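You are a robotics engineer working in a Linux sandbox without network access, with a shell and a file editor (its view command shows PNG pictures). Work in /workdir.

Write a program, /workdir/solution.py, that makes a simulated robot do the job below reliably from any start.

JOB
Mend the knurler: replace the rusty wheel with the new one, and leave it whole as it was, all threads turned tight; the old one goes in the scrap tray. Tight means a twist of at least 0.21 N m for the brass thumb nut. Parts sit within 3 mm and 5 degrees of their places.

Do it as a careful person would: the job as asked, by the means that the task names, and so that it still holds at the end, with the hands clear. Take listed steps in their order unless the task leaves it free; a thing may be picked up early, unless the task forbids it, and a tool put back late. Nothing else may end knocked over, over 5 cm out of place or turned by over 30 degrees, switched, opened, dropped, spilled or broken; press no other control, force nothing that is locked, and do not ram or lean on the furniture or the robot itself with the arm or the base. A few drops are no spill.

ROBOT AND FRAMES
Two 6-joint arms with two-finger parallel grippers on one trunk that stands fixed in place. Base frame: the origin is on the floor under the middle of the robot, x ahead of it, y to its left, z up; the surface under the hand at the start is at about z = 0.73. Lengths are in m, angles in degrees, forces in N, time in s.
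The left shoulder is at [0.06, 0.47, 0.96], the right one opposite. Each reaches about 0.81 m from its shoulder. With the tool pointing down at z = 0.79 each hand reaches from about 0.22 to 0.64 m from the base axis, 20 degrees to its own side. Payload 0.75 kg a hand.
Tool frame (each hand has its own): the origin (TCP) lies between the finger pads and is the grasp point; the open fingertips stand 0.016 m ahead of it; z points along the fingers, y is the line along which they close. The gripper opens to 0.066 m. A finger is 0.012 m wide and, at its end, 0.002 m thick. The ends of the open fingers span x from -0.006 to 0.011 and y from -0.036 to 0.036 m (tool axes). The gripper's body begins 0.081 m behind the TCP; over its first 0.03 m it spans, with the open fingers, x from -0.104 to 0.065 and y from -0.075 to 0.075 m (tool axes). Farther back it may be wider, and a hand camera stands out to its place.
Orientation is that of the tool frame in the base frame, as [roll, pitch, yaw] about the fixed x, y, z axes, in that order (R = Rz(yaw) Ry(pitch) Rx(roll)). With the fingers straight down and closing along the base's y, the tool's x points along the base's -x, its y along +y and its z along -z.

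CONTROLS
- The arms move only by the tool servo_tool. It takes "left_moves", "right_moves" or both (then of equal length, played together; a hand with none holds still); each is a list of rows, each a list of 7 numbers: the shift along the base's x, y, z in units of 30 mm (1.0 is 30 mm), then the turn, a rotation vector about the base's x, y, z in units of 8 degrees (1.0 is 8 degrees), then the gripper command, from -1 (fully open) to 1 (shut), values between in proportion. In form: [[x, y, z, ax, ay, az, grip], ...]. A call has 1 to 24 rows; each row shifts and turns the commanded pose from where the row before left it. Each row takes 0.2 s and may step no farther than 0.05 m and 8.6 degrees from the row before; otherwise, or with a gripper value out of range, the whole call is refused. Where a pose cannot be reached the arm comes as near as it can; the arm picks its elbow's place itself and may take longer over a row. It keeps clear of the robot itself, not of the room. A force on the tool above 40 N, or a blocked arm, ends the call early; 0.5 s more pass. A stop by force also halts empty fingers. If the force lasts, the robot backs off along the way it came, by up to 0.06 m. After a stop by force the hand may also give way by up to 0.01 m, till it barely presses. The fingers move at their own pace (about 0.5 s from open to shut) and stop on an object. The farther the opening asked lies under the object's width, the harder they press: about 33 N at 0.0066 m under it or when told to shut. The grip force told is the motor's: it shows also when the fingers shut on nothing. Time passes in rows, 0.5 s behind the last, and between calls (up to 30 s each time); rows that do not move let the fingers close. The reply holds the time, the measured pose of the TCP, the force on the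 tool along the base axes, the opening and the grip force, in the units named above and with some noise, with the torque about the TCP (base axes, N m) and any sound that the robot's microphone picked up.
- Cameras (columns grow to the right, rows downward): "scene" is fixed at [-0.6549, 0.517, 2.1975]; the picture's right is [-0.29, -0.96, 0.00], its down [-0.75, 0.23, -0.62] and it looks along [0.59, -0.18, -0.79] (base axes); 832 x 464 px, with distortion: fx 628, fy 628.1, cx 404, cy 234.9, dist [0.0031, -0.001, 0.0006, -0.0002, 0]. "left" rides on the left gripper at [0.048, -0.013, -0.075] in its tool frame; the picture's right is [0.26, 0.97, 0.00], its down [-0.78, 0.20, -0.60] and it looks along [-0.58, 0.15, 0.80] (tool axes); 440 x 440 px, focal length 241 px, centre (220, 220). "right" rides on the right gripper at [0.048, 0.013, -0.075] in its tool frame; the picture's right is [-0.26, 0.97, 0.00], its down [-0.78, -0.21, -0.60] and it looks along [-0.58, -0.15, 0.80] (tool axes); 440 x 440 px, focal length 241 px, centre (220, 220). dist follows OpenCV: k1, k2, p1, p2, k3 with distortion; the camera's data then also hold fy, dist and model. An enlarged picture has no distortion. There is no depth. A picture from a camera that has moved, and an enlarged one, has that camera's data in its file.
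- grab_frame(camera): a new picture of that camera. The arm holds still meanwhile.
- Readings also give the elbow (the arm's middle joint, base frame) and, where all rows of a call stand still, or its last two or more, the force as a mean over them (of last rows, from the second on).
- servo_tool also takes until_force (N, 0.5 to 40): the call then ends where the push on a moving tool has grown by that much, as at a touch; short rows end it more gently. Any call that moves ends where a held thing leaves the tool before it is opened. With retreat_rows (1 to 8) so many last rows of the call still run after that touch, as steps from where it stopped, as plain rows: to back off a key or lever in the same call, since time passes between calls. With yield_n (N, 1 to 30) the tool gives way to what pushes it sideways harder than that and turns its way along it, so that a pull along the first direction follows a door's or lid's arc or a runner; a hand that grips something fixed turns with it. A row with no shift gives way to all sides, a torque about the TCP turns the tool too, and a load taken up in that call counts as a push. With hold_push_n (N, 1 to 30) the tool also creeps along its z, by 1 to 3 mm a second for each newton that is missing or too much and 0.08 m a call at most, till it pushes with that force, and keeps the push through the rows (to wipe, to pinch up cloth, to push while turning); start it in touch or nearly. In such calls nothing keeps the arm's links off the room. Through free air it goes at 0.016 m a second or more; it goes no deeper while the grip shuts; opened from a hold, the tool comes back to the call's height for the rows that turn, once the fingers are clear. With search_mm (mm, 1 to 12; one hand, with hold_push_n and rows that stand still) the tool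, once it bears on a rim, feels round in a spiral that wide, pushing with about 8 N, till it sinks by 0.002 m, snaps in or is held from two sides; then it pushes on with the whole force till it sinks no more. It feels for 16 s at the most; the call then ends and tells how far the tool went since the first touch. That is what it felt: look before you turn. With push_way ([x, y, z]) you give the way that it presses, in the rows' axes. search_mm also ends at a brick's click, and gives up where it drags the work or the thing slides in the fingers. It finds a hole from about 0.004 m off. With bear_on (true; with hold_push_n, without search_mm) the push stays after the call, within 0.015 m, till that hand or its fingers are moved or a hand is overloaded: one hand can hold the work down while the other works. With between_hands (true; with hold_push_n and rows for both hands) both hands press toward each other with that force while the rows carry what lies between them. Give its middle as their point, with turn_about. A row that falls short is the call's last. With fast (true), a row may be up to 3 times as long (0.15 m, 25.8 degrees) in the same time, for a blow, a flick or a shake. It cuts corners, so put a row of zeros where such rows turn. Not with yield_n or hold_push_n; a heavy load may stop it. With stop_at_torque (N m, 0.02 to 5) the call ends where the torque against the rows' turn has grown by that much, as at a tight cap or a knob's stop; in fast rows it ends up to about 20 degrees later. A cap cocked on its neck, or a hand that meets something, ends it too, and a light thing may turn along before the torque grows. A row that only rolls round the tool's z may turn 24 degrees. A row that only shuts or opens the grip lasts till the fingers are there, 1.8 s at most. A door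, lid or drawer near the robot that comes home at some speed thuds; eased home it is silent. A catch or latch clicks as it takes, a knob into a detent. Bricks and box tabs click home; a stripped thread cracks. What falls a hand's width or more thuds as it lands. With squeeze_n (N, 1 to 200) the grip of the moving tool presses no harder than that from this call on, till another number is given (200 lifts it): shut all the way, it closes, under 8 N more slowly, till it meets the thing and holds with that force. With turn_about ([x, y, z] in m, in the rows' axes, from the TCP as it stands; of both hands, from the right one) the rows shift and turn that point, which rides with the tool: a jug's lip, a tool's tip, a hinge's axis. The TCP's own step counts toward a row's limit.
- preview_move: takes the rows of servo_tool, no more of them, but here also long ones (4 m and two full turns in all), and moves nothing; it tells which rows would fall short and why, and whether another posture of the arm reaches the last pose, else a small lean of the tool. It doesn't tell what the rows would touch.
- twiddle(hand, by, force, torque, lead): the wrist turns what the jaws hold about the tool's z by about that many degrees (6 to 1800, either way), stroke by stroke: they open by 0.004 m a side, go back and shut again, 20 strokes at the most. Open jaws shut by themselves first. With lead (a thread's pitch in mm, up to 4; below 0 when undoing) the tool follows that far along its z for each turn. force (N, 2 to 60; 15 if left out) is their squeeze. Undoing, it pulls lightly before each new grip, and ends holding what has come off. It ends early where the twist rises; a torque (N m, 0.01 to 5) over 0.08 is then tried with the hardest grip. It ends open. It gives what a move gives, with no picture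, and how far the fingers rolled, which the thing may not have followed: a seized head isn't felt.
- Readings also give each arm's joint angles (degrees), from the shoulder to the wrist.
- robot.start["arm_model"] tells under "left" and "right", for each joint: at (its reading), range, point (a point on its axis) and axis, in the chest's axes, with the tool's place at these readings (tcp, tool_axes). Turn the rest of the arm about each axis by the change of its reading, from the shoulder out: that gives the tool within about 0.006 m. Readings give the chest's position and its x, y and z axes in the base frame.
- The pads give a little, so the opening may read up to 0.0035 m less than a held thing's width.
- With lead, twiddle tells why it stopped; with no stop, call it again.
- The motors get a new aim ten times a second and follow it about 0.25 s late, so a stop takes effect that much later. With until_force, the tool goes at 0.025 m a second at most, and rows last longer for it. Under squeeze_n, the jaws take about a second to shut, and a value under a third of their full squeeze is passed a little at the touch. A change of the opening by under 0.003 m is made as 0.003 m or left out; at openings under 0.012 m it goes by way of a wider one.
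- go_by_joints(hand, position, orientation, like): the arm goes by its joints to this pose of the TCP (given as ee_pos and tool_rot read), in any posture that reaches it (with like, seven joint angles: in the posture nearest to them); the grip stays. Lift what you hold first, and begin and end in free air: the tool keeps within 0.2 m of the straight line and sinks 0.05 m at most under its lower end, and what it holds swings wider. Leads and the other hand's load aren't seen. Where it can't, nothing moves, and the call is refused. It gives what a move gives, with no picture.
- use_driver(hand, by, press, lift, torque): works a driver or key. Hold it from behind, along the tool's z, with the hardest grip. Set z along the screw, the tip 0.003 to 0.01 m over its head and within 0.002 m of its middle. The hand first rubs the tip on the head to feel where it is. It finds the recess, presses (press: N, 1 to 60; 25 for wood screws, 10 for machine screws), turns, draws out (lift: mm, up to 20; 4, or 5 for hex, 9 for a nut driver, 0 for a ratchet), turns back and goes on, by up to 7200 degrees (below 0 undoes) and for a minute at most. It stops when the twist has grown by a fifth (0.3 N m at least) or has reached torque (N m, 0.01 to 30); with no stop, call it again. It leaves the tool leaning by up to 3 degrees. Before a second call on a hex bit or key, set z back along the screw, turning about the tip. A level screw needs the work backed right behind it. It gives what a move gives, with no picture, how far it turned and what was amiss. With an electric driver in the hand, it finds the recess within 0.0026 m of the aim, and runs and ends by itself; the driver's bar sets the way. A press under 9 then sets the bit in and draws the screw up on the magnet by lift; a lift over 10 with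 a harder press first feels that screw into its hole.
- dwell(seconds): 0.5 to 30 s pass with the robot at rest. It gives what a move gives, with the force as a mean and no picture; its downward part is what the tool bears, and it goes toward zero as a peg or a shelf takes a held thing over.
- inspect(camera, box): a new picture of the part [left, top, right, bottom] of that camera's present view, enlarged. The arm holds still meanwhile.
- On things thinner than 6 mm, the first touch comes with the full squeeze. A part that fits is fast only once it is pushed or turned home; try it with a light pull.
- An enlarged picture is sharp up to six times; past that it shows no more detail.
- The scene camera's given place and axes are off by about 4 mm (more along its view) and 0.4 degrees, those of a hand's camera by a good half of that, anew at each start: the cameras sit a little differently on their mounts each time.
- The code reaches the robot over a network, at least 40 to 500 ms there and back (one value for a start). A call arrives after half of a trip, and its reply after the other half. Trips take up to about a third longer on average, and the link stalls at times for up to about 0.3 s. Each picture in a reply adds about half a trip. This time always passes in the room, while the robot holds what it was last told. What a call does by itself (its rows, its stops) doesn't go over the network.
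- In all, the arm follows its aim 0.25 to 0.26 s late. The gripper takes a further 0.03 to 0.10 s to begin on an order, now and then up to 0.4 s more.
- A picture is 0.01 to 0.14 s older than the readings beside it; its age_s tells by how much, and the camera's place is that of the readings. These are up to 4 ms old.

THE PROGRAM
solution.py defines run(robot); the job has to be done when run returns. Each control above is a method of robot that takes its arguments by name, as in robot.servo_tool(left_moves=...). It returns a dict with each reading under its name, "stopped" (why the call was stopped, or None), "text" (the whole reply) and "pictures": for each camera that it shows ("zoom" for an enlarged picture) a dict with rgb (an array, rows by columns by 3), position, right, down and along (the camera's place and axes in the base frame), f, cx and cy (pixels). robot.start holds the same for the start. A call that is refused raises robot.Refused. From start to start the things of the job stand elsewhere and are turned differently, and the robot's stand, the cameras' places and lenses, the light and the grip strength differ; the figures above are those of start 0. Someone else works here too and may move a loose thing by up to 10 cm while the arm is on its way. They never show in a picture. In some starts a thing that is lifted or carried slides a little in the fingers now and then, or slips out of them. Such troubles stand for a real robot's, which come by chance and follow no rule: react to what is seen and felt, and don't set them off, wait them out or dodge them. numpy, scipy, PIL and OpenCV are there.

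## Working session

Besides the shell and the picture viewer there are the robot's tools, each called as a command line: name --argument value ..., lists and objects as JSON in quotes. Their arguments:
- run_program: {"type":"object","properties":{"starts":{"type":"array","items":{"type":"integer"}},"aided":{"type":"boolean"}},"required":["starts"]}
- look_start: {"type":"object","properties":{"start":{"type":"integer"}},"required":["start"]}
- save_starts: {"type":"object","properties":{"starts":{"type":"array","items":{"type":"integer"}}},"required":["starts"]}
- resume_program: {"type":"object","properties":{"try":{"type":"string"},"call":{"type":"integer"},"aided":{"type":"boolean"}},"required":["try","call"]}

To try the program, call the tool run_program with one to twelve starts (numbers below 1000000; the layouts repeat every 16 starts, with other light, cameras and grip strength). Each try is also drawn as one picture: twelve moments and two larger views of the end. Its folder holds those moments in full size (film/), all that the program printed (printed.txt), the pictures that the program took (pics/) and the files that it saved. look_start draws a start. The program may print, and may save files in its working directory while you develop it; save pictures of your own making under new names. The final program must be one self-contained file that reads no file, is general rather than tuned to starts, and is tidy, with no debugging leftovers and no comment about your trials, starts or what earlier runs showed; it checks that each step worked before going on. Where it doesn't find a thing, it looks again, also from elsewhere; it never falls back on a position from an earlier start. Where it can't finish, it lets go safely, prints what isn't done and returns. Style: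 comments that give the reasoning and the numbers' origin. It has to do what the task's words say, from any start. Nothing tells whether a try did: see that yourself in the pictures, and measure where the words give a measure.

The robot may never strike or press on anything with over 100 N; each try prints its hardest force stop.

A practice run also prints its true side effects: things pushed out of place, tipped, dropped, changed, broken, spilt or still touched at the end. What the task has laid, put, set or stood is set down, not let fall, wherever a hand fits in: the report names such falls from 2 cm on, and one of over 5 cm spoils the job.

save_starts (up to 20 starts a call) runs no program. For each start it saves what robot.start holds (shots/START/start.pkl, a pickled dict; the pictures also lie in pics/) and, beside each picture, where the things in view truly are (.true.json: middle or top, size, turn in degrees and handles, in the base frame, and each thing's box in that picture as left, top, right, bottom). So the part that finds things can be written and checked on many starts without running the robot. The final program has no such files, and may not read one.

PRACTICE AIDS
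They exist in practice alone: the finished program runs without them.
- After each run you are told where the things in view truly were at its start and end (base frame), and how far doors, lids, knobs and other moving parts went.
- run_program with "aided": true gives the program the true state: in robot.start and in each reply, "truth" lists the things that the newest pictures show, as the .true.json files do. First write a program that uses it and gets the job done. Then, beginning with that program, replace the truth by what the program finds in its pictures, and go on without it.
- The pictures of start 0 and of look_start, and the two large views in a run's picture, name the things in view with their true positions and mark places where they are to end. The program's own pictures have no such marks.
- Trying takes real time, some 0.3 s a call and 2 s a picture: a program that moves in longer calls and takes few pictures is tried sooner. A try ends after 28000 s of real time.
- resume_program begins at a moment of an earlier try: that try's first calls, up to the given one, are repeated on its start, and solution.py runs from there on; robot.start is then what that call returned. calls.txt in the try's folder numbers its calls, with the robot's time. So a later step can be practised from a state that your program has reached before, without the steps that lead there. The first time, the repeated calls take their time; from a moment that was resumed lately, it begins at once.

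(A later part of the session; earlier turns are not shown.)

```bash
cd /workdir && cat src/p5_bench.py src/p6_plan.py
```

```text
# ---------------------------------------------------------------- what is where

# The part of the table that the hands can reach, in cells.
CELL = 2 * MM
GRID = np.stack(np.meshgrid(np.arange(0.1, 0.8, CELL), np.arange(-0.6, 0.6, CELL), TABLE, indexing="ij"), -1)[:, :, 0]
# A part that leans by more than this stands on its edge, or topples.
STEEPEST = 44 * DEG


def cells_of(points):
    index = np.clip(np.round((points - GRID[0, 0])[..., :2] / CELL), 0, np.array(GRID.shape[:2]) - 1).astype(int)
    return index[..., 0], index[..., 1]


def depth_in(region):
    """How deep each cell lies inside the region."""
    return cv2.distanceTransform(region.astype(np.uint8), cv2.DIST_L2, 5) * CELL


def likely_places(view, shape, base):
    """Level poses, base over the table, where a patch of the shape's colour and outline shows."""
    pixels = view.pixels(GRID + UP * (base + shape.height))
    suits = (shape.looks(against_wood(view, pixels)) * view.shows(pixels)).astype(np.float32)
    span = np.arange(-45, 46) * CELL
    patch = np.stack(np.meshgrid(span, span, shape.height / 2, indexing="ij"), -1)[:, :, 0]
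    yaws, scores = [0.0] if shape.body.round else np.arange(-90, 90, 6) * DEG, []
    for yaw in yaws:
        outside = distance(shape.body, patch @ turn(UP * yaw))
        face, border = outside < -2 * MM, abs(outside - 6 * MM) < 3 * MM
        scores.append(cv2.filter2D(suits, -1, face / face.sum() - border / border.sum()))
    scores, best = np.max(scores, 0), np.argmax(scores, 0)
    for _ in range(3):
        cell = np.unravel_index(scores.argmax(), scores.shape)
        if scores[cell] < 0.3:
            return
        yield level(GRID[cell] + UP * base, yaws[best[cell]])
        scores[norm(GRID - GRID[cell], axis=-1) < 2 * shape.body.half[0]] = 0


class Bench:
    """The knurler, the things round it and the bare table between them."""

    def __init__(self):
        self.nuts = [Thing("a thumb nut", [Nut(), UpturnedNut()], (x, 0, NUT_SEAT)) for x in STUDS]
        self.bridge = Thing("the bridge", [Bridge()], UP * BRIDGE_SEAT)
        self.old = Thing("the rusty wheel", [RustyWheel()], UP * WHEEL_SEAT)
        self.new = Thing("the new wheel", [Wheel()], UP * WHEEL_SEAT)
        self.tray = Thing("the scrap tray", [Tray()])
        self.things = [*self.nuts, self.bridge, self.old, self.new, self.tray]
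        self.frame = None
        # Per cell: 1 bare wood, -1 something else, 0 not seen.
        self.ground = np.zeros(GRID.shape[:2], np.int8)
        self.bare = self.clutter = np.zeros(GRID.shape[:2])

    def seat_of(self, thing):
        return self.frame @ pose_of(thing.seat)

    def knurler(self, but=None):
        return Knurler((thing.shape, thing.seat) for thing in self.things if thing.seated and thing is not but)

    def loose(self, but=None):
        return [(thing.shape, thing.pose) for thing in self.things
                if thing.place is not None and not thing.seated and thing is not but]

    def all_but(self, thing=None):
        return [(self.knurler(thing), self.frame), *self.loose(thing)]

    def corners(self):
        return carry(self.frame, rim_of(box(0.1, 0.045, 0, 0.08)))

    # -- the knurler as the yardstick

    def discover(self, view):
        """Find the knurler by its bridge. The leaflet shows it too, but those edges do not fit."""
        for place in likely_places(view, self.bridge.shape, BRIDGE_SEAT):
            self.frame = raised(place, -BRIDGE_SEAT)
            for thing in (*self.nuts, self.bridge, self.old):
                thing.rests(self.seat_of(thing), seated=True)
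            if self.fix(view, rough=True):
                self.anchor([view])
                return True
        return False

    def fix(self, view, rough=False):
        """The knurler is fixed and level, so where it seems to be tells the hand's error. Puts the
        view and its hand right, and tells whether that worked. A rough fix allows for the 2 to 6
        degrees by which a hand is off before its first one."""
        shape, blockers = self.knurler(), self.loose()
        tool = (view.pose @ inverse(view.hand.camera))[:3, 3]
        if rough:
            starts = [slide(view, shape, turned(self.frame, yaw * DEG), 45 * MM, blockers) for yaw in (-6, 0, 6)]
            doubt, reach = spread(20, 8, 4, 6), 7 * MM
        else:
            starts = [self.frame, slide(view, shape, self.frame, 15 * MM, blockers)]
            doubt, reach = spread(4, 1.5, 0.5, 0.5), 4 * MM
        found = max((fit([view], shape, self.frame, doubt, start, tool, blockers, reach) for start in starts),
                    key=lambda found: found.count)
        good = found.share > 0.33 and found.count > 50 and found.sigma[:3].max() < 3 * MM
        if good:
            view.pose = self.frame @ inverse(found.pose) @ view.pose
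            view.hand.learn(view)
        note('fix', view.hand.side, rough, good, found.share, found.count, 'err', mmdeg(view.hand.error), 'sig', mmdeg(found.sigma))
        return good

    def anchor(self, views):
        """Shift and turn the knurler's frame so that the hands' errors in these views are least."""
        true = [view.pose @ inverse(view.hand.camera) for view in views]
        read = [view.read for view in views]
        here, there = (np.array([complex(*pose[:2, 3]) for pose in poses]) for poses in (true, read))
        yaws = np.array([gap(*pair)[5] for pair in zip(read, true)])
        # Readings are off by about 3 mm and 3 degrees: that weighs the places against the yaws.
        yaw = np.angle((there - there.mean()) @ np.conj(here - here.mean()) / (3 * MM) ** 2
                       + np.exp(1j * yaws).sum() / (3 * DEG) ** 2)
        shift = there.mean() - here.mean() * np.exp(1j * yaw)
        change = level([shift.real, shift.imag, 0], yaw)
        self.frame = change @ self.frame
        for thing in self.things:
            if thing.place is not None:
                thing.place = change @ thing.place
        for view in views:
            view.pose = change @ view.pose
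            view.hand.learn(view)
        note('anchor', self.frame[:2, 3] / MM, yaw_of(self.frame) / DEG, [mmdeg(view.hand.error) for view in views])

    # -- the things

    def twins_of(self, thing):
        """The outlines of the things that could be mistaken for it."""
        return [carry(other.pose, rim_of(other.shape.body)) for other in self.things
                if other is not thing and other.place is not None and other.shape.body is thing.shape.body]

    def close_up(self, hand, shape, pose, margin):
        return hand.look(carry(pose, rim_of(shape.body._replace(half=shape.body.half + [margin, margin, 0]))))

    def check(self, hand, thing, guess, doubt=spread(8, 4, 0.7, 6)):
        """Look closely whether the thing lies about at the guess, and if so note just where and how."""
        view = self.close_up(hand, thing.shape, guess, 15 * MM).without(self.twins_of(thing))
        top, blockers = carry(guess, UP * thing.shape.height), self.all_but(thing)

        def best(starts, sigma):
            fits = [(fit([view], shape, start, sigma, slide(view, shape, start, 15 * MM, blockers), top, blockers, 3 * MM), shape)
                    for shape in thing.forms for start in starts]
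            return max(fits, key=lambda pair: pair[0].share - (tilt_of(pair[0].pose) > STEEPEST))

        found, shape = best([guess], doubt)
        # A part that has fallen may lean on something. But with a free tilt the leaflet's drawings fit
        # too, so that is not tried amid clutter, and it has to fit clearly better.
        if found.share < 0.75 and thing.seat is not None and thing.place is not None and self.clutter[cells_of(top)] < 15 * MM:
            changes = [np.r_[deeper * MM * unit(top - view.pose[:3, 3]), 0, 0, 0] for deeper in (-20, 0, 20, 40)]
            changes += [np.r_[0, 0, 0, turn(UP * way * DEG) @ [STEEPEST / 2, 0, 0]] for way in range(0, 360, 60)]
            tipped, form = best([nudged(guess, change, top) for change in changes], spread(8, 8, 15, 10))
            if tipped.share > max(0.55, found.share + 0.2) and tilt_of(tipped.pose) < STEEPEST:
                found, shape = tipped, form
        note('check', thing.name, type(shape).__name__, found.share, found.count, mmdeg(gap(found.pose, guess)), 'sig', mmdeg(found.sigma))
        good = found.share > (0.33 if thing is self.tray else 0.4) and found.count > 30
        if good:
            thing.shape = shape
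            thing.rests(found.pose)
        return good

    def find(self, view, thing, bases=(0.0,)):
        """Seek the thing in the view that a hand has just taken, lying at one of these heights."""
        for base in bases:
            for place in likely_places(view.without(self.twins_of(thing)), thing.shape, base):
                # Of a long thing's two like ends, keep the one that was nearer.
                about = thing.place is not None and abs(gap(place, thing.pose)[5]) > np.pi / 2
                if self.check(view.hand, thing, turned(place, np.pi * about)):
                    return True
        return False

    def in_tool(self, hand, shape, guess, doubt, margin):
        """Fit a shape that lies before the fingers, in the tool's frame: the hand's error has no part in that."""
        view = self.close_up(hand, shape, hand.pose @ guess, margin).placed(hand.camera)
        return fit([view], shape, guess, doubt, slide(view, shape, guess, margin), carry(guess, UP * 12 * MM),
                   reach=min(margin / 3, 4 * MM))

    def check_held(self, thing):
        """Measure how the thing lies in the fingers: it can slide along the pads and swivel between them."""
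        doubt = np.r_[np.array([3, 0.4, 2]) * MM, np.array([0.5, 3, 0.5]) * DEG]
        found = self.in_tool(thing.hand, thing.shape, thing.place, doubt, 6 * MM)
        note('held', thing.name, found.share, found.count, mmdeg(gap(found.pose, thing.place)), 'sig', mmdeg(found.sigma), 'at', found.pose[:3, 3] / MM)
        if found.share > 0.3:
            thing.held(thing.hand, found.pose)

    # -- the room between them

    def chart(self, view):
        """Note which cells the view shows as bare wood."""
        solids = [(solid, self.frame) for solid in self.knurler().solids]
        solids += [(shape.body, pose) for shape, pose in self.loose()]
        view = view.without(carry(pose, rim_of(solid._replace(half=solid.half + 3 * MM))) for solid, pose in solids)
        pixels = view.pixels(GRID)
        seen = against_wood(view, pixels)
        # Shade may darken the wood a good deal; cardboard has its colour but is lighter.
        wood = (abs(seen.red) < 0.1) & (abs(seen.blue) < 0.11) & (seen.light > -1) & (seen.light < 0.45)
        wood = cv2.medianBlur(wood.astype(np.uint8), 5)
        shown = view.shows(pixels) & (norm(GRID - view.pose[:3, 3], axis=-1) < 0.6)
        self.ground[shown] = np.where(wood, 1, -1)[shown]
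        self.bare = depth_in(self.ground == 1)
        # An unseen cell is taken to be like the nearest seen one.
        cluttered = depth_in(self.ground != -1) < depth_in(self.ground != 1)
        self.clutter = depth_in(cluttered) - depth_in(~cluttered)

    def gaps(self, points, but=None):
        """For each known solid, how near each set of points comes to it."""
        gaps = [distance(solid, carry(inverse(pose), points)) for shape, pose in self.all_but(but)
                for solid in shape.solids]
        return np.min(gaps + [distance(DECK, points)], -1)

    def gap_to_clutter(self, points):
        """Whatever else stands there is taken to rise from its foot as the leaflet does, at 54 degrees."""
        return ((points[..., 2] - TABLE) * np.cos(54 * DEG) - self.clutter[cells_of(points)] * np.sin(54 * DEG)).min(-1)


# ---------------------------------------------------------------- which hand, and how

# The tool's height between places: what it holds then passes 20 mm over the thumb nuts.
TRAVEL = TABLE + 0.12
# The tool leans outward where it could not reach upright; past 40 degrees its camera would touch the table.
LEANS = np.array([0, 3, 6, 9, 12, 16, 20, 24, 30, 35, 40]) * DEG
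# The fingers open 7 mm a side round a part.
OPENING = 14 * MM
# The wrist rolls 170 degrees either way.
STROKE = 160 * DEG

# The thing's pose in the tool, and its poses (turned as is handiest) where it is taken and put.
Leg = namedtuple("Leg", "cost hand grasp take put")


def grasp_of(shape, lean):
    """The shape's pose in the tool's frame. The pads' last 12 mm hold it."""
    height = shape.low + 6 * MM * np.cos(lean) + 4 * MM * np.sin(lean)
    return inverse(pointing(UP * height, 0, lean) @ pose_of([-shape.pad, 0, 6 * MM - FINGERTIP]))


def squared(actual, grasp):
    """A thing's pose in the tool once the fingers have shut on it: they centre it and square it to themselves."""
    across, axis = grasp[:3, 1], unit(actual[:3, 2] * [1, 0, 1])
    return pose_of(actual[:3, 3] * [1, 0, 1], np.column_stack([np.cross(across, axis), across, axis]))


def half_stroke(lean):
    """A leaning wrist rolls askew to the nut, which the pads take up only over a short stroke."""
    return STROKE if lean < 4.5 * DEG else 60 * DEG


def at_travel(pose):
    return raised(pose, TRAVEL - pose[2, 3])


def least_spare(hand, pose):
    return min(hand.to_spare(pose), hand.to_spare(at_travel(pose)))


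class Planner:
    def __init__(self, bench, hands):
        self.bench, self.hands = bench, hands
        # The spot that is kept free for the bridge, which needs the most room.
        self.berth = None

    def stances(self, thing, place, grasp, hands):
        """The thing's poses at this place that are all the same to it, and what each costs each hand."""
        yaws = np.arange(0, 360, 15) * DEG if thing.shape.body.round else [yaw_of(place)]
        poses = [level(place[:3, 3], yaw) for yaw in yaws]
        tools = [pose @ inverse(grasp) for pose in poses]
        outline = Gripper(thing.shape.width + OPENING).outline()
        points = np.array([carry(tool, outline) for tool in tools])
        gaps = self.bench.gaps(points, thing)
        # 12 mm of room is ample. Known solids rule a stance out; guessed clutter only counts against it.
        tight = np.clip(12 * MM - np.vstack([gaps, self.bench.gap_to_clutter(points)]), 0, 30 * MM)
        cramped = ((tight / (4 * MM)) ** 2).sum(0) + np.where(gaps.min(0) < -1 * MM, np.inf, 0)
        # A thing that leans is best taken by the two sides that are equally high.
        askew = np.array([abs(tool[:3, 1] @ place[:3, 2]) for tool in tools]) / (5 * DEG)
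        costs = []
        for hand in hands:
            spare = np.array([least_spare(hand, tool) for tool in tools])
            roll = np.array([abs(wrapped(yaw_of(tool) + np.pi - hand.outward(tool[:3, 3]))) for tool in tools])
            # Once the thing is held there is no better choice left, so less reach in hand will do.
            able = (spare > (8 if thing.hand is None else 3) * MM) & (roll < 160 * DEG)
            # The nearer the arm is to straight, the less finely it moves.
            stretched = np.exp(-spare / (40 * MM)) + 3 * np.exp(-spare / (12 * MM))
            costs.append(np.where(able, cramped + askew + stretched + 0.3 * roll, np.inf))
        return poses, costs

    def leg(self, thing, places, steepest=np.inf):
        """The best way for one hand, leaning no more than this, to take the thing to one of the places, or None."""
        shape, best = thing.shape, Leg(np.inf, None, None, None, None)
        if thing.hand is not None:
            hands, grasps = [thing.hand], [(0.0, thing.place)]
        else:
            ends = [0.0] if shape.body.round else [0.0, np.pi]
            hands = self.hands
            grasps = [(lean, turned(grasp_of(shape, lean), end)) for lean in LEANS[LEANS <= steepest] for end in ends]
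        for lean, grasp in grasps:
            takes, taking = self.stances(thing, thing.pose, grasp, hands) if thing.hand is None else ([None], [[0.0]])
            for place in places:
                puts, putting = self.stances(thing, place, grasp, hands)
                for hand, take, put in zip(hands, taking, putting):
                    cost = lean / (4 * DEG) + min(take) + min(put)
                    if cost < best.cost:
                        best = Leg(cost, hand, grasp, takes[np.argmin(take)], puts[np.argmin(put)])
            if best.cost < lean / (4 * DEG):
                break
        return best if best.hand is not None else None

    def room_at(self, thing, middles, yaw):
        """How much bare table there is round the thing if it lies at each of these points."""
        feet = np.vstack([rim_of(thing.shape.body)[:16], np.zeros(3)]) @ turn(UP * yaw).T + middles[:, None]
        room = np.minimum(self.bench.bare[cells_of(feet)].min(1), self.bench.gaps(feet, thing).min(0))
        if self.berth is not None and thing is not self.bench.bridge:
            room = np.minimum(room, distance(Bridge.body, carry(inverse(self.berth), feet)).min(1))
        return room

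    def spots(self, thing, hands):
        """A few places on the bare table: roomy, near the thing, and within reach of all these hands."""
        bench = self.bench
        middles = GRID[::5, ::5][bench.bare[::5, ::5] > 20 * MM]
        worth = -0.1 * norm((middles - thing.pose[:3, 3])[:, :2], axis=1)
        # Within 110 mm of the deck the gripper's body would be in the way.
        worth -= np.maximum(110 * MM - distance(DECK, middles), 0)
        for hand in hands:
            worth -= np.maximum(20 * MM - hand.to_spare(pointing(UP * (TRAVEL - TABLE), 0), middles), 0)
        yaws = [0.0] if thing.shape.body.round else yaw_of(bench.frame) + np.arange(-90, 91, 30) * DEG
        rooms = np.array([self.room_at(thing, middles, yaw) for yaw in yaws]).reshape(len(yaws), -1)
        worth = np.where(rooms > 12 * MM, worth + np.minimum(rooms, 35 * MM), -np.inf)
        places = []
        while len(places) < 6 and np.isfinite(worth).any():
            way, spot = np.unravel_index(worth.argmax(), worth.shape)
            places.append(level(middles[spot], yaws[way]))
            worth[:, norm(middles - middles[spot], axis=1) < 25 * MM] = -np.inf
        return places

    def nearest_hand(self, point):
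        return max(self.hands, key=lambda hand: hand.to_spare(pointing(point, 0)))

    def at_stud(self, nut):
        """The hand, and its pose in the middle of a stroke, for turning this nut on its seat."""
        seat = self.bench.seat_of(nut)[:3, 3]
        hand = self.nearest_hand(seat)
        for lean in LEANS:
            pose = level(seat, hand.outward(seat)) @ inverse(grasp_of(nut.shape, lean))
            if least_spare(hand, pose) > (8 if lean else 15) * MM:
                return hand, pose, lean
        raise Trouble("a thumb nut is out of reach")

    def vantage(self, hand, point, yaw, away):
        """A pose from which the point shows clear of the fingers, 15 degrees ahead of the camera."""
        back = pose_of([np.tan(15 * DEG) * (away + 75 * MM) - 48 * MM, 0, -away])
        poses = [pointing(point, yaw, lean * DEG) @ back for lean in range(0, 16, 5)]
        poses += [pointing(point, hand.outward(point), lean * DEG) @ back for lean in range(10, 46, 5)]
        return next((pose for pose in poses if hand.to_spare(pose) > 20 * MM), None)
```

```bash
cd /workdir && sed -n 1,270p src/p7_job.py
```

```text
# ---------------------------------------------------------------- the job

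class Job:
    def __init__(self, robot):
        link = Link(robot)
        self.hands = [Hand(link, side) for side in ("left", "right")]
        self.hand = self.hands[0]
        self.bench = Bench()
        self.planner = Planner(self.bench, self.hands)

    # -- getting about

    def come_up(self, hand, **options):
        if hand.pose[2, 3] < TRAVEL - 8 * MM:
            hand.go(at_travel(hand.pose), **options)
        hand.regain_aim()

    def travel(self, hand, goal, **options):
        """Up, across at a height that clears everything on the table, and down."""
        miss = hand.off(goal)
        if norm(miss[:2]) > 15 * MM or norm(miss[3:]) > 20 * DEG:
            self.come_up(hand)
            if goal[2, 3] < TRAVEL - 8 * MM:
                hand.go(at_travel(goal), **options)
        hand.go(goal, **options)

    def use(self, hand):
        """Only one hand at a time fits over the work."""
        if hand is not self.hand and norm(self.hand.off(self.hand.home)[:3]) > 30 * MM:
            self.travel(self.hand, self.hand.home, pace=45 * MM)
        self.hand = hand

    # -- looking

    def overview(self, point, yaw, hand=None, away=0.31):
        """A whole picture from high over this point, or None if the hand cannot get there."""
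        hand = hand or self.planner.nearest_hand(point)
        pose = self.planner.vantage(hand, point, yaw, away)
        if pose is None:
            return None
        self.use(hand)
        self.travel(hand, pose, pace=45 * MM)
        if not hand.calibrated:
            hand.balance()
            hand.calibrate()
        return hand.look()

    def ahead(self):
        """The yaw that looks across the knurler, away from the robot."""
        return wrapped(yaw_of(self.bench.frame) + np.pi / 2, np.pi)

    def survey(self):
        """Find the knurler, the new wheel, the tray and the bare table."""
        bench = self.bench
        for x, y in ((0.42, 0.1), (0.42, -0.12), (0.34, 0.28), (0.34, -0.28), (0.32, 0.0), (0.54, 0.1), (0.54, -0.1)):
            view = self.overview(np.array([x, y, TABLE]), 0)
            if view and bench.discover(view):
                break
        else:
            raise Trouble("the knurler was not found")
        views = [view]
        ends = [carry(bench.frame, [x, 0, 0]) for x in (-0.11, 0.11)]
        for end in sorted(ends, key=lambda end: self.planner.nearest_hand(end) is not self.hand):
            view = self.overview(end, self.ahead())
            if view and bench.fix(view, rough=True):
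                views.append(view)
                for thing in (bench.new, bench.tray):
                    if thing.place is None:
                        bench.find(view, thing)
        bench.anchor(views)
        for thing in (bench.new, bench.tray):
            if thing.place is None:
                self.search(thing)
            note('found', thing.name, thing.pose[:3, 3] / MM, yaw_of(thing.pose) / DEG)
        for view in views:
            bench.chart(view)

    def search(self, thing, bases=(0.0,)):
        """Seek a thing from several sides, first where it was last."""
        bench = self.bench
        middle = bench.frame[:3, 3] if thing.place is None else np.r_[thing.pose[:2, 3], TABLE]
        carrier = self.hand if any(other.hand for other in bench.things) else None
        for along, across in ((0, 0), (0.07, 0), (-0.1, 0), (0, 0.14), (0, -0.14), (-0.1, 0.2), (-0.1, -0.2)):
            view = self.overview(carry(level(middle, self.ahead()), [along, across, 0]), self.ahead(), carrier)
            if view:
                bench.fix(view, rough=True)
                if view.hand.fixed and (thing.place is not None and bench.check(view.hand, thing, thing.pose)
                                        or bench.find(view, thing, bases)):
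                    bench.chart(view)
                    return
        raise Trouble(f"{thing.name} was not found")

    def introduce(self, hand):
        """Measure a hand's error from well above the knurler."""
        for away, aside in ((0.22, 0), (0.3, 30 * DEG), (0.3, -30 * DEG)):
            view = self.overview(self.bench.frame[:3, 3], self.ahead() + aside, hand, away)
            if view and self.bench.fix(view, rough=True):
                return
        raise Trouble(f"the {hand.side} hand's camera did not make out the knurler")

    def take_bearings(self, hand, goal, **options):
        """The hand's error changes with its posture, so measure it near the goal: from the spot
        round about where the fingers and their load hide least of the knurler."""
        bench = self.bench

        def worth(pose):
            load = [(thing.shape, pose @ thing.place) for thing in bench.things if thing.hand]
            edges = visible_edges(hand.would_see(pose), bench.knurler(), bench.frame, load)
            seen = sum(np.sqrt(edge.weight * len(points)) for edge, points, _, _ in edges)
            return seen - norm(gap(pose, goal)[:2]) / (8 * MM) - 100 * (hand.to_spare(pose) < 4 * MM)

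        shifts = [pose_of([x * MM, y * MM, 0]) for x in (-35, 0, 35) for y in (-35, 0, 35)]
        pose = max((at_travel(goal @ shift) for shift in shifts), key=worth)
        self.use(hand)
        for _ in range(2):
            self.travel(hand, pose, **options)
            view = hand.look(bench.corners())
            if bench.fix(view) or bench.fix(view, rough=True):
                return
            self.introduce(hand)
        raise Trouble("the knurler could not be made out from near")

    # -- taking and laying

    def holds(self, hand, thing):
        """The pads give, so the opening may read 3.5 mm less than the thing is wide."""
        return -3.5 * MM < hand.width - thing.shape.width < 2.5 * MM

    def on_pegs(self, thing):
        return thing.seat is not None and norm(gap(thing.pose, self.bench.seat_of(thing))[:2]) < 4 * MM

    def pick(self, thing, leg):
        hand, shape, take = leg.hand, thing.shape, leg.take
        opening = shape.width + OPENING
        if self.on_pegs(thing):
            self.take_bearings(hand, take @ inverse(leg.grasp), width=opening)
        else:
            self.use(hand)
            self.travel(hand, raised(take @ inverse(leg.grasp), shape.height + 20 * MM), width=opening)
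            expected = thing.pose
            if not self.bench.check(hand, thing, expected) or thing.shape is not shape:
                raise Setback(f"{thing.name} no longer lies as it did")
            # It is taken about its middle as if it lay level, which keeps the fingertips off the table.
            half, turn_since = UP * shape.height / 2, gap(thing.pose, expected)[5]
            take = level(carry(thing.pose, half) - half, yaw_of(take) + turn_since * (not shape.body.round))
        goal = take @ inverse(leg.grasp)
        self.travel(hand, raised(goal, 7 * MM))
        hand.settle(goal, leg.grasp[:3, 3], 1.2 * MM, min(0.65 * shape.low, 2.5 * MM), (5 if shape.body.round else 1) * DEG)
        hand.set_width(0)
        if not self.holds(hand, thing):
            note('grip', thing.name, hand.side, hand.width)
            raise Setback(f"the fingers missed {thing.name}")
        thing.held(hand, squared(inverse(hand.pose) @ thing.pose, leg.grasp))
        note('grip', thing.name, hand.side, hand.width, mmdeg(gap(thing.place, leg.grasp)), hand.reading('grasp_force'))
        hand.go(at_travel(hand.pose), pace=10 * MM)
        note('lifted', hand.width, mmdeg(hand.off(at_travel(goal))), hand.reading('wrist_force'))
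        if not self.holds(hand, thing):
            raise Setback(f"{thing.name} did not come along")
        if norm(gap(thing.place, leg.grasp)[3:]) > 8 * DEG:
            raise Setback(f"{thing.name} sits askew in the fingers")

    def press(self, thing, force, depth=0.0, **options):
        thing.hand.press(force, depth, **options)
        if not self.holds(thing.hand, thing):
            raise Setback(f"{thing.name} has left the fingers")

    def let_go(self, thing, pose):
        hand = self.hand
        thing.rests(pose)
        hand.set_width(thing.shape.width + OPENING)
        self.come_up(hand, pace=15 * MM)

    def set_down(self, thing, place):
        """Away from the knurler a hand may be 8 mm off in height, so the thing is lowered by touch."""
        hand = thing.hand
        self.bench.check_held(thing)
        self.travel(hand, raised(place @ inverse(thing.place), 14 * MM))
        self.press(thing, 4, 24 * MM)
        miss = gap(thing.pose, place)
        note('down', thing.name, mmdeg(miss))
        if miss[2] > 12 * MM:
            raise Setback(f"something is under {thing.name}")
        self.let_go(thing, nudged(place, miss * [1, 1, 0, 0, 0, 1]))

    def park(self, thing, place):
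        hand, bench = thing.hand, self.bench
        self.travel(hand, at_travel(place @ inverse(thing.place)))
        bench.chart(hand.look())
        if self.planner.room_at(thing, place[None, :3, 3], yaw_of(place))[0] < 6 * MM:
            raise Setback("the spot is no longer free")
        self.set_down(thing, place)

    def scrap(self, thing, place):
        hand, tray = thing.hand, self.bench.tray
        self.travel(hand, at_travel(place @ inverse(thing.place)))
        expected = tray.pose
        if not self.bench.check(hand, tray, expected):
            self.search(tray)
        if norm(gap(tray.pose, expected)[:2]) > 15 * MM:
            raise Setback("the tray has been moved")
        self.set_down(thing, nudged(place, gap(tray.pose, expected) * [1, 1, 0, 0, 0, 1]))

    def line_up(self, thing, place):
        """Bring the part over its pegs and lower it 4 mm past their tops."""
        hand, shape = thing.hand, thing.shape
        entry = raised(place, shape.entry - thing.seat[2])
        self.take_bearings(hand, entry @ inverse(thing.place))
        self.bench.check_held(thing)
        goal, point = entry @ inverse(thing.place), thing.place[:3, 3]
        self.travel(hand, raised(goal, 12 * MM))
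        # If enough of the knurler shows from here, this is the better measure. The arm may sway as a
        # picture is taken, so one that moves the part by much is checked by another.
        for _ in range(3):
            before = thing.pose
            self.bench.fix(hand.look(self.bench.corners()))
            note('close', mmdeg(gap(thing.pose, before)))
            if norm(gap(thing.pose, before)[:2]) < 1.5 * MM:
                break
        ok = hand.settle(raised(goal, 3 * MM), point, 0.6 * MM, 1.5 * MM, (5 if shape.body.round else 0.4) * DEG, 8)
        note('lined', ok, mmdeg(gap(thing.pose, entry)))
        if norm(gap(thing.pose, entry)[:2]) > 3 * MM:
            raise Setback(f"{thing.name} could not be lined up")
        hand.creep(raised(goal, -4 * MM), point)
        note('peck', mmdeg(gap(thing.pose, entry)), hand.reading('wrist_force'))

    def mount(self, thing, place):
        """Slip a wheel or the bridge over its pegs. Where it lands on them or sticks half way, the
        hand feels round for the holes."""
        self.line_up(thing, place)
        self.press(thing, 12, gap(thing.pose, place)[2])
        for searches in range(4):
            miss = gap(thing.pose, place)
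            note('sink', mmdeg(miss))
            if norm(miss[:2]) > 7 * MM or miss[2] > 3 * MM and searches == 3:
                raise Setback(f"{thing.name} did not go down its pegs")
            if miss[2] <= 3 * MM:
                break
            self.press(thing, 12, search_mm=5)
        self.let_go(thing, place)
        self.confirm(thing)

    def confirm(self, thing):
        """See that the part sits in its place, well within the 3 mm and 5 degrees that are allowed."""
        bench, hand = self.bench, self.hand
        seat = bench.seat_of(thing)
        for yaw, away in ((yaw_of(hand.pose) + np.pi, 0.08), (self.ahead(), 0.14)):
            view = self.overview(seat[:3, 3] + UP * thing.shape.height, yaw, hand, away)
            if (view and bench.fix(view) and bench.check(hand, thing, seat, spread(1, 3, 2, 2))
                    and norm(gap(thing.pose, seat)[:3]) < 2.5 * MM and tilt_of(thing.pose) < 4 * DEG):
                return thing.rests(seat, seated=True)
        raise Setback(f"{thing.name} does not sit in its place")

    def bring(self, thing, places, lay, steepest=24 * DEG):
        """Take the thing to one of the places and lay it there. Where no one hand reaches both ends
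        without leaning more than this, it is first put where both hands reach."""
        planner, moved = self.planner, False
        for _ in range(5):
            leg = planner.leg(thing, places, steepest) or (planner.leg(thing, places) if moved else None)
            halfway = None if leg else planner.leg(thing, planner.spots(thing, self.hands))
            leg = halfway or leg or planner.leg(thing, places)
            if leg is None:
                break
            note('leg', thing.name, leg.hand.side, leg.cost, 'lean', tilt_of(leg.grasp @ pointing((0, 0, 0), 0)) / DEG, not halfway, 'take', None if leg.take is None else yaw_of(leg.take) / DEG, 'put', carry(inverse(self.bench.frame), leg.put[:3, 3]) / MM, yaw_of(leg.put) / DEG)
            if not leg.hand.fixed:
                self.introduce(leg.hand)
                continue
            if thing.hand is None:
                self.pick(thing, leg)
```

```bash
cd /workdir && sed -n 270,510p src/p7_job.py; cat dev/logwrap.py; cat nv.sh; cat dev/drop.py
```

```text
                self.pick(thing, leg)
            if not halfway:
                return lay(thing, leg.put)
            self.park(thing, leg.put)
            moved = True
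        raise Trouble(f"there is no way to move {thing.name}")

    def spots_for(self, thing):
        return self.planner.spots(thing, [thing.hand or self.planner.nearest_hand(thing.pose[:3, 3])])

    def set_aside(self, thing):
        self.bring(thing, self.spots_for(thing), self.park, np.inf)

    def throw_out(self, thing):
        """If it has slipped into the tray, too near a wall for the fingers, it may stay there."""
        places = [raised(self.bench.tray.pose, Tray.floor)]
        inside = distance(Tray.body, carry(inverse(self.bench.tray.pose) @ thing.pose, UP * thing.shape.height / 2)) < 0
        if thing.hand or not inside or self.planner.leg(thing, places):
            self.bring(thing, places, self.scrap)

    def put_in(self, thing):
        """A thing that is still held from a failed attempt may have shifted, so it is taken afresh. At
        a lean of over 9 degrees it would hide most of the knurler from the camera."""
        if thing.hand:
            self.set_aside(thing)
        self.bring(thing, [self.bench.seat_of(thing)], self.mount, 9 * DEG)

    # -- the thumb nuts

    def go_to_stud(self, nut, height):
        """Go round the nut, which is this high over its seat. Gives the hand, its pose for the seated
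        nut in the middle of a stroke, and half a stroke."""
        hand = self.planner.nearest_hand(nut.pose[:3, 3])
        if not hand.fixed:
            self.introduce(hand)
        hand, middle, lean = self.planner.at_stud(nut)
        self.take_bearings(hand, middle, width=nut.shape.width + OPENING)
        self.travel(hand, raised(middle, height + 3 * MM))
        nut.rests(raised(self.bench.seat_of(nut), height))
        return hand, middle, half_stroke(lean)

    def grip_nut(self, nut, hand, middle, start):
        """Open, roll the wrist to start, and shut round the nut again."""
        hand.roll(start - hand.rolled, width=nut.shape.width + OPENING)
        before = mmdeg(hand.off(turned(middle, -start)))
        hand.settle(turned(middle, -start), (0, 0, 0), 1.5 * MM, 2.3 * MM, np.pi)
        note('regrip', before, mmdeg(hand.off(turned(middle, -start))))
        hand.set_width(0)
        if not self.holds(hand, nut):
            raise Setback("the fingers missed a thumb nut")

    def unscrew(self, nut):
        """Turn till a light pull finds the nut free. It is tried after each stroke that may have ended
        the thread, since a free nut could fall off its stud if the fingers opened for another."""
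        seat = self.bench.seat_of(nut)
        fast_till = THREAD - PITCH / 4 if nut.seated else 0
        risen = np.clip(gap(nut.pose, seat)[2], 0, THREAD)
        hand, middle, half = self.go_to_stud(nut, risen)
        while risen < 2.5 * THREAD:
            nut.rests(raised(seat, min(risen, THREAD)))
            self.grip_nut(nut, hand, raised(middle, min(risen, THREAD)), -half)
            grasp = squared(inverse(hand.pose) @ nut.pose, grasp_of(nut.shape, 0))
            hand.roll(2 * half)
            note('stroke', hand.width, hand.rolled / DEG)
            risen += PITCH * half / np.pi
            if risen > fast_till and hand.gives() and self.holds(hand, nut):
                return nut.held(hand, grasp)
        raise Trouble("a thumb nut does not come off")

    def hand_over(self, nut, _place):
        """Pass an upturned nut to the other hand, fingertips to fingertips, which turns it over."""
        giver, upright = nut.hand, nut.forms[0]
        taker, = (hand for hand in self.hands if hand is not giver)
        grasp = pose_of([PAD_OFF, 0, 0]) @ grasp_of(upright, 0)
        self.travel(giver, giver.home)
        taker.set_width(nut.shape.width + 2 * OPENING)
        try:
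            taker.go_by_joints(taker.meeting @ pose_of([0, 0, -0.11]))
            giver.go_by_joints(giver.meeting @ grasp_of(nut.shape, 0) @ inverse(nut.place))
            # Neither hand's error is known in this posture, so the taker goes by what it sees of the nut.
            seen = pose_of(carry(nut.pose, UP * upright.height), (taker.pose @ grasp)[:3, :3])
            for short in (25 * MM, 0, 0, 0, 0, 0):
                found = self.bench.in_tool(taker, OfferedNut(), inverse(taker.pose) @ seen, spread(12, 12, 0.5, 0.5), 10 * MM + short)
                note('meet', short, found.share, found.count, mmdeg(gap(found.pose, inverse(taker.pose) @ seen)), 'miss', mmdeg(gap(found.pose, grasp)), 'sig', mmdeg(found.sigma))
                if found.share < 0.3 or not self.holds(giver, nut):
                    raise Setback("the hands did not find each other")
                if abs(gap(found.pose, grasp)[:3]).max() < 2.5 * MM:
                    break
                seen = taker.pose @ found.pose
                taker.go(seen @ inverse(grasp) @ pose_of([0, 0, -short]), pace=8 * MM)
            taker.set_width(0)
            note('passed', taker.width, giver.width)
            if not self.holds(taker, nut):
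                taker.set_width(nut.shape.width + 2 * OPENING)
                raise Setback("the other hand missed a thumb nut")
            nut.shape, self.hand = upright, taker
            nut.held(taker, found.pose)
            giver.set_width(nut.shape.width + OPENING)
        finally:
            for hand in (giver, taker):
                hand.go(hand.pose @ pose_of([0, 0, -50 * MM]), pace=10 * MM)
            for hand in (giver, taker):
                hand.go_by_joints(hand.home)

    def turn_over(self, nut):
        for hand in self.hands:
            if not hand.fixed:
                self.introduce(hand)
        spots = self.planner.spots(nut, self.hands)
        self.bring(nut, spots, self.hand_over, 9 * DEG)
        self.bring(nut, spots, self.park)

    def start_nut(self, nut, place):
        """Press the nut lightly on its stud and turn it, and see that a light pull finds it fast."""
        hand = nut.hand
        self.line_up(nut, place)
        hand.roll(max(-half_stroke(tilt_of(hand.pose @ pointing((0, 0, 0), 0))), -STROKE - hand.rolled))
        note('started', mmdeg(gap(nut.pose, place)), hand.reading('wrist_force'))
        if hand.gives():
            raise Setback("a thumb nut did not catch its thread")
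        self.let_go(nut, raised(self.bench.seat_of(nut), THREAD))

    def tighten(self, nut):
        """Run the nut down till the twist rises or the thread is used up, then pull it tight."""
        hand, middle, half = self.go_to_stud(nut, THREAD)
        left = THREAD / PITCH
        while left > -3:
            left -= half / np.pi
            self.grip_nut(nut, hand, raised(middle, max(left * PITCH, 0)), half)
            # A stop takes 0.25 s, so the last turn and a half go slowly.
            met = hand.roll(-2 * half, turning=(22 if left > 1.5 else 8) * DEG, stop_at_torque=0.12)
            note('stroke', met, left, hand.width, hand.rolled / DEG)
            if (met or left < -0.5) and self.wring(nut, hand, middle):
                return self.let_go(nut, self.bench.seat_of(nut))
        raise Setback("a thumb nut does not get tight")

    def wring(self, nut, hand, middle):
        """Tells whether a slow turn meets a twist well over what is asked. The stop counts from the
        call's start, so a new grip first unloads the wrist. The twist grows by 0.018 N m a degree;
        fingers of usual strength slip at 0.4 N m, and for weaker ones there is a second, lower aim."""
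        note('met', hand.rolled / DEG)
        for torque in (TIGHT + 0.09, TIGHT + 0.02):
            self.grip_nut(nut, hand, middle, 18 * DEG)
            was = hand.rolled
            if hand.roll(-34 * DEG, turning=1.5 * DEG, stop_at_torque=torque):
                note('wrung', torque, (hand.rolled - was) / DEG)
                return True
        return False

    # -- the whole job

    def persist(self, step, thing):
        """Do a step; after a setback, sort things out and begin it anew."""
        for attempt in range(8):
            try:
                if attempt:
                    self.recover(thing)
                return step(thing)
            except Setback as setback:
                print(f"Trying again: {setback}")
                note('SETBACK', setback)
        raise Trouble(f"too much went wrong with {thing.name}")

    def recover(self, thing):
        """Come up, and if the thing is not in the hand, find where it is."""
        hand = self.hand
        if thing.hand is None or not self.holds(hand, thing):
            thing.rests(thing.pose)
            hand.set_width(thing.shape.width + OPENING)
        self.come_up(hand)
        if thing.hand is None:
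            self.search(thing, (0.0, 14 * MM, thing.seat[2]))

    def take_off(self, nut):
        if nut.hand is None and self.on_pegs(nut):
            self.unscrew(nut)
        self.set_aside(nut)

    def screw_on(self, nut):
        """A nut that is found on its stud after a setback may sit askew, so it comes off first."""
        if nut.hand is None and self.on_pegs(nut):
            self.unscrew(nut)
        if nut.hand:
            self.set_aside(nut)
        if nut.shape is not nut.forms[0]:
            self.turn_over(nut)
        self.bring(nut, [self.bench.seat_of(nut)], self.start_nut, 9 * DEG)
        self.tighten(nut)
        self.confirm(nut)

    def prepare(self):
        bench = self.bench
        for hand in self.hands:
            hand.go_by_joints(hand.home)
        self.survey()
        self.planner.berth = next(iter(self.spots_for(bench.bridge)), None)
        bench.nuts.sort(key=lambda nut: self.planner.nearest_hand(nut.pose[:3, 3]) is not self.hand)

    def mend(self):
        """Work through the steps; self.to_do keeps those that are left."""
        bench = self.bench
        self.to_do = [
            ("find the parts", self.prepare),
            ("take off the first thumb nut", lambda: self.persist(self.take_off, bench.nuts[0])),
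            ("take off the second thumb nut", lambda: self.persist(self.take_off, bench.nuts[1])),
            ("lift off the bridge", lambda: self.persist(self.set_aside, bench.bridge)),
            ("lay the rusty wheel in the tray", lambda: self.persist(self.throw_out, bench.old)),
            ("put in the new wheel", lambda: self.persist(self.put_in, bench.new)),
            ("put back the bridge", lambda: self.persist(self.put_in, bench.bridge)),
            ("screw on the first thumb nut", lambda: self.persist(self.screw_on, bench.nuts[0])),
            ("screw on the second thumb nut", lambda: self.persist(self.screw_on, bench.nuts[1])),
        ]
        while self.to_do:
            self.to_do[0][1]()
            del self.to_do[0]

    def withdraw(self):
        """Lay down whatever is held, and take the hand away."""
        hand = self.hand
        for thing in self.bench.things:
            if thing.hand is not None and self.holds(hand, thing):
                try:
                    self.set_aside(thing)
                except (Setback, Trouble):
                    with suppress(Setback):
                        hand.rise(TABLE - thing.pose[2, 3] - 3 * MM, pace=6 * MM, until_force=12)
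        hand.set_width(hand.width + OPENING)
        self.travel(hand, hand.home)


def run(robot):
    job = Job(robot)
    try:
        job.mend()
    except Exception as trouble:  # Whatever it is, the hands still have to let go safely.
        note('GAVE UP', trouble, _tb.format_exc())
        print(f"Stopped: {trouble}. Not done: {', '.join(name for name, _ in job.to_do)}.")
    with suppress(Setback, robot.Refused):
        job.withdraw()


# ---- development logging
import pickle as _pickle, traceback as _tb, time as _time, os as _os
from PIL import Image as _Image
def mmdeg(v): return np.r_[v[:3]/MM,v[3:]/DEG]
_RESUME=None
class _Rec:
    def __init__(s,robot):
        s._r=robot; s.start=robot.start; s.Refused=robot.Refused; s.log=[]; s.old=[]; s.live=not hasattr(type(robot),'replay')
        if _RESUME and s.live:
            s.start,old=_pickle.load(open(f'/workdir/runs/{_RESUME[0]}/log.pkl','rb')); s.old=old[:_RESUME[1]]
    def __getattr__(s,n):
        def f(**k):
            if len(s.log)<len(s.old):
                m,kk,r=s.old[len(s.log)]; assert m==n,(len(s.log),m,n); s.log.append((m,kk,r))
                if 'refused' in r: raise s.Refused(r['refused'])
                return {**r,'pictures':{a:{**b,'rgb':cv2.imdecode(b['png'],1)} for a,b in r.get('pictures',{}).items()}}
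            try: r=getattr(s._r,n)(**k)
            except s.Refused as e:
                s.log.append((n,k,{'refused':str(e)})); note('REFUSED',str(e)[:200]); raise
            s.log.append((n,k,{**r,'pictures':{a:{**{x:y for x,y in b.items() if x!='rgb'},'png':cv2.imencode('.png',b['rgb'])[1] if s.live else None} for a,b in r.get('pictures',{}).items()}})); return r
        return f
_NOTES=[]; _REC=[None]
def note(*a):
    with np.printoptions(precision=2,suppress=True,linewidth=200):
        _NOTES.append('[%d] '%(len(_REC[0].log) if _REC[0] else 0)+' '.join(('%.4g'%x if isinstance(x,float) else str(x)) for x in a))
_run=run
def run(robot):
    t0=_time.time()
    rec=_REC[0]=_Rec(robot)
    try: _run(rec)
    except Exception:
        note(_tb.format_exc()); print(_tb.format_exc()[-400:])
    finally:
        note('real %.0f s'%(_time.time()-t0),'cpu %.0f'%_time.process_time(),'clock',[r.get('clock') for n,k,r in rec.log][-1:])
        if rec.live:
            _pickle.dump((rec.start,rec.log),open('log.pkl','wb')); open('notes.txt','w').write('\n'.join(_NOTES)+'\n')
#!/bin/bash
# nv.sh run [from to] [exclude]
sed 's/  */ /g; s/ sig \[.*\]$//; s/\[ /[/g' runs/$1*/notes.txt | awk -v a=${2:-0} -v b=${3:-99999} '{n=substr($1,2)+0; if(n>=a&&n<=b)print}' | grep -v "${4:-^$}" | cut -c1-160

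# ---- experiment: how do dropped parts come to rest?
def run(robot):
    job=Job(robot); b=job.bench; link=job.hand.link; rng=np.random.default_rng(int(abs(robot.start['left_ee_pos'][0])*1e4))
    job.prepare()
    T=[t for t in link.call('grab_frame',camera='scene')['truth']+robot.start['truth'] if t['name']=='yellow bridge'][0]
    KT=level([*T['centre'][:2],TABLE],yaw_of(b.frame)+wrapped(T['yaw']*DEG-yaw_of(b.frame),np.pi)); M=b.frame@inverse(KT)
    for n in b.nuts: job.persist(job.take_off,n)
    job.persist(job.set_aside,b.bridge)
    def truth(thing,cam=None):
        key={'the bridge':'yellow bridge','the new wheel':'new wheel'}.get(thing.name,'brass thumb nut')
        L=[t for t in (link.state.get('truth') or []) if t['name']==key and 'centre' in t]
        if key[0]=='b':
            other=[n for n in b.nuts if n is not thing][0]
            L=[t for t in L if norm(carry(M,t['centre'])[:2]-other.pose[:2,3])>0.012]
        return L[0] if L else None
    dead=set(); odd={}
    for k in range(30):
        thing=[b.nuts[0],b.new,b.nuts[1],b.bridge,b.nuts[0],b.nuts[1]][k%6]
        if id(thing) in dead: continue
        try:
            seat=b.seat_of(thing)
            leg=job.planner.leg(thing,[seat]) or job.planner.leg(thing,job.planner.spots(thing,job.hands))
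            if leg is None: note('DEAD noleg',thing.name); dead.add(id(thing)); continue
            h=leg.hand
            if not h.fixed: job.introduce(h)
            job.use(h); goal=leg.take@inverse(leg.grasp)
            job.travel(h,raised(goal,40*MM),width=64*MM); job.travel(h,raised(goal,8*MM)); h.settle(raised(goal,2*MM),leg.grasp[:3,3],1.5*MM,2*MM,3*DEG)
            h.set_width(0); w=h.width
            if w<5*MM: note('DEAD missed',thing.name); dead.add(id(thing)); h.set_width(50*MM); job.come_up(h); continue
            h.go(at_travel(h.pose),pace=10*MM)
            end=at_travel(leg.put@inverse(leg.grasp)); j=h.joints
            rows=h.rows_for(h.arm.solve(h.as_read(end),j)-j,30*MM,8*DEG)[:24]
            at=int(rng.integers(0,max(1,len(rows)-(2 if rng.random()<.7 else 0))))
            for r in rows[at:]: r[6]=float(np.clip(1-2*(w+6*MM)/h.OPEN,-1,1))
            h.grip=rows[-1][6]
            link.call('servo_tool',**{h.side+'_moves':rows}); h.guess_aim(0.0); h.regain_aim(); link.call('dwell',seconds=1.5)
            t=truth(thing)
            if t is None:
                for cam in ('scene',h.side):
                    link.call('grab_frame',camera=cam); t=t or truth(thing)
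            if t is None: note('DEAD unseen',thing.name); dead.add(id(thing)); continue
            c=carry(M,t['centre']); rel=carry(inverse(b.frame),c)/MM
            note('DROP',thing.name.split()[-1],'was',odd.get(id(thing),0),'w %.0f'%(w/MM),'tilt',t['tilt'],'foot %.0f'%((t['foot_top_z'][0]-TABLE)/MM),'at',np.round(rel),'yaw',t['yaw'])
            odd[id(thing)]=t['tilt']
            thing.rests(level(c-UP*thing.shape.height/2,t['yaw']*DEG+yaw_of(M)))
            if c[2]<0.7: dead.add(id(thing)); continue
            if t['tilt']>4 or t['foot_top_z'][0]>TABLE+.002:
                for away in (.2,.09):
                    v=job.overview(np.r_[c[:2],TABLE],job.ahead(),None,away)
                    if v and away>.1: b.fix(v,rough=True)
                if v: b.close_up(v.hand,thing.shape,thing.pose,15*MM); note('PIC',thing.name,t['tilt'],carry(M,t['centre'])/MM)
        except (Setback,Trouble) as e:
            note('SETBACK',e); dead.add(id(thing)); job.hand.set_width(60*MM); job.come_up(job.hand)
```

```bash
cd /workdir && for s in 81 83 85 94; do echo "== $s"; sed 's/  */ /g; s/ sig \[.*\]$//; s/\[ /[/g' runs/032_start$s/notes.txt | grep -B9 "did not catch" | cut -c1-170; done
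```

```text
== 81
[236] lifted 0.0283 [0.48 0.5 1.15 0.33 -0.25 -0.08] [0.4, 0.8, -4.6]
[238] fix right False True 0.8502 373 err [-2.16 -6.24 -2.03 -1.48 0.24 0.94]
[239] held a thumb nut 0.8605 58 [-0.61 -0. -0.37 0.04 -0.43 0. ]
[242] fix right False True 0.738 299 err [-2.31 -5.69 -1.55 -1.54 0.12 1.03]
[242] close [-0.11 0.54 0.48 -0.06 -0.11 0.09]
[245] lined True [0.09 0.28 3.5 -0.25 0.26 -0.07]
[246] peck [1.39 2.02 0.11 0.15 -0.04 -0.07] [1.7, 0.9, 8.7]
[247] started [2.1 0.28 6.61 0.2 -0.97 -159.77] [-2.4, -4.7, 0.4]
[248] pull 13.11 0.3891 [1.4, 0.9, -3.6] 0.0283
[248] SETBACK a thumb nut did not catch its thread
== 83
[186] lifted 0.0284 [0.97 -1.2 0.41 -0.23 -0.2 -0.03] [-0.5, 0.6, -3.9]
[188] fix right False True 0.7677 225 err [-2.27 0.63 1.03 -0. 0.81 -0.36]
[189] held a thumb nut 0.7766 53 [-0.15 -0.06 -0.03 0. -0.02 -0. ]
[191] fix right False True 0.7026 193 err [-2.17 0.92 1.13 -0.03 0.79 -0.32]
[191] close [0.1 0.28 0.09 -0.03 -0.02 0.04]
[194] lined True [-0.34 -0.17 4.32 -0.11 -0.21 -0.13]
[195] peck [1.65 1.95 -0.69 0.49 -0.71 -0.14] [-4.5, -7.0, 7.2]
[196] started [4.97 3.2 6.03 1.82 1.39 -159.42] [1.1, 0.7, 2.2]
[197] pull 13.6 0.3675 [-0.2, -2.0, -4.6] 0.0284
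[197] SETBACK a thumb nut did not catch its thread
== 85
[286] lifted 0.0281 [1.58 0.71 1.14 -0.11 -0.32 0.24] [-1.2, 0.4, -4.0]
[288] fix left False True 0.7658 230 err [-2.01 -1.55 0.46 -0.64 0.19 -0.37]
[289] held a thumb nut 0.7677 50 [0.28 -0.07 -0.47 0. -0.31 0. ]
[291] fix left False True 0.662 199 err [-2.4 -0.93 0.66 -0.9 -0.08 -0.4 ]
[291] close [-0.29 0.53 0.2 -0.27 -0.27 -0.02]
[297] lined True [0.47 0.13 3.71 -0.16 -0.18 -0. ]
[298] peck [2. -1.35 -0.29 -0.66 -0.53 0.11] [4.4, -4.2, 11.4]
[299] started [1.5 -1.93 6.31 -0.19 -0.53 -159.4 ] [-8.5, 8.5, 0.3]
[300] pull 13.57 0.28 [0.5, -0.1, -5.1] 0.0281
[300] SETBACK a thumb nut did not catch its thread
== 94
[214] lifted 0.0286 [1.53 0.15 -2.08 -0.83 -0.4 0.28] [-0.2, -1.0, -4.5]
[216] fix right False True 0.8512 391 err [-0.71 3.67 0.88 1.43 1.33 -0.27]
[217] held a thumb nut 0.7658 51 [1.5 0.11 -1.15 0.05 -2.31 0. ]
[220] fix right False True 0.8143 353 err [-0.78 3.95 0.77 1.44 1.14 0.02]
[220] close [0.01 0.29 -0.11 0.01 -0.19 0.28]
[228] lined False [-0.78 -0.31 0.16 -0.57 -0.9 0.01]
[229] peck [2.03 0.76 2.05 -0.37 -1.5 0.03] [3.1, 3.9, 0.3]
[230] started [0.86 5.79 10.32 1.69 -6.39 -159.53] [-5.6, -8.9, -0.9]
[231] pull 14.09 0.9438 [4.3, 7.6, -2.7] 0.0283
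[231] SETBACK a thumb nut did not catch its thread
```

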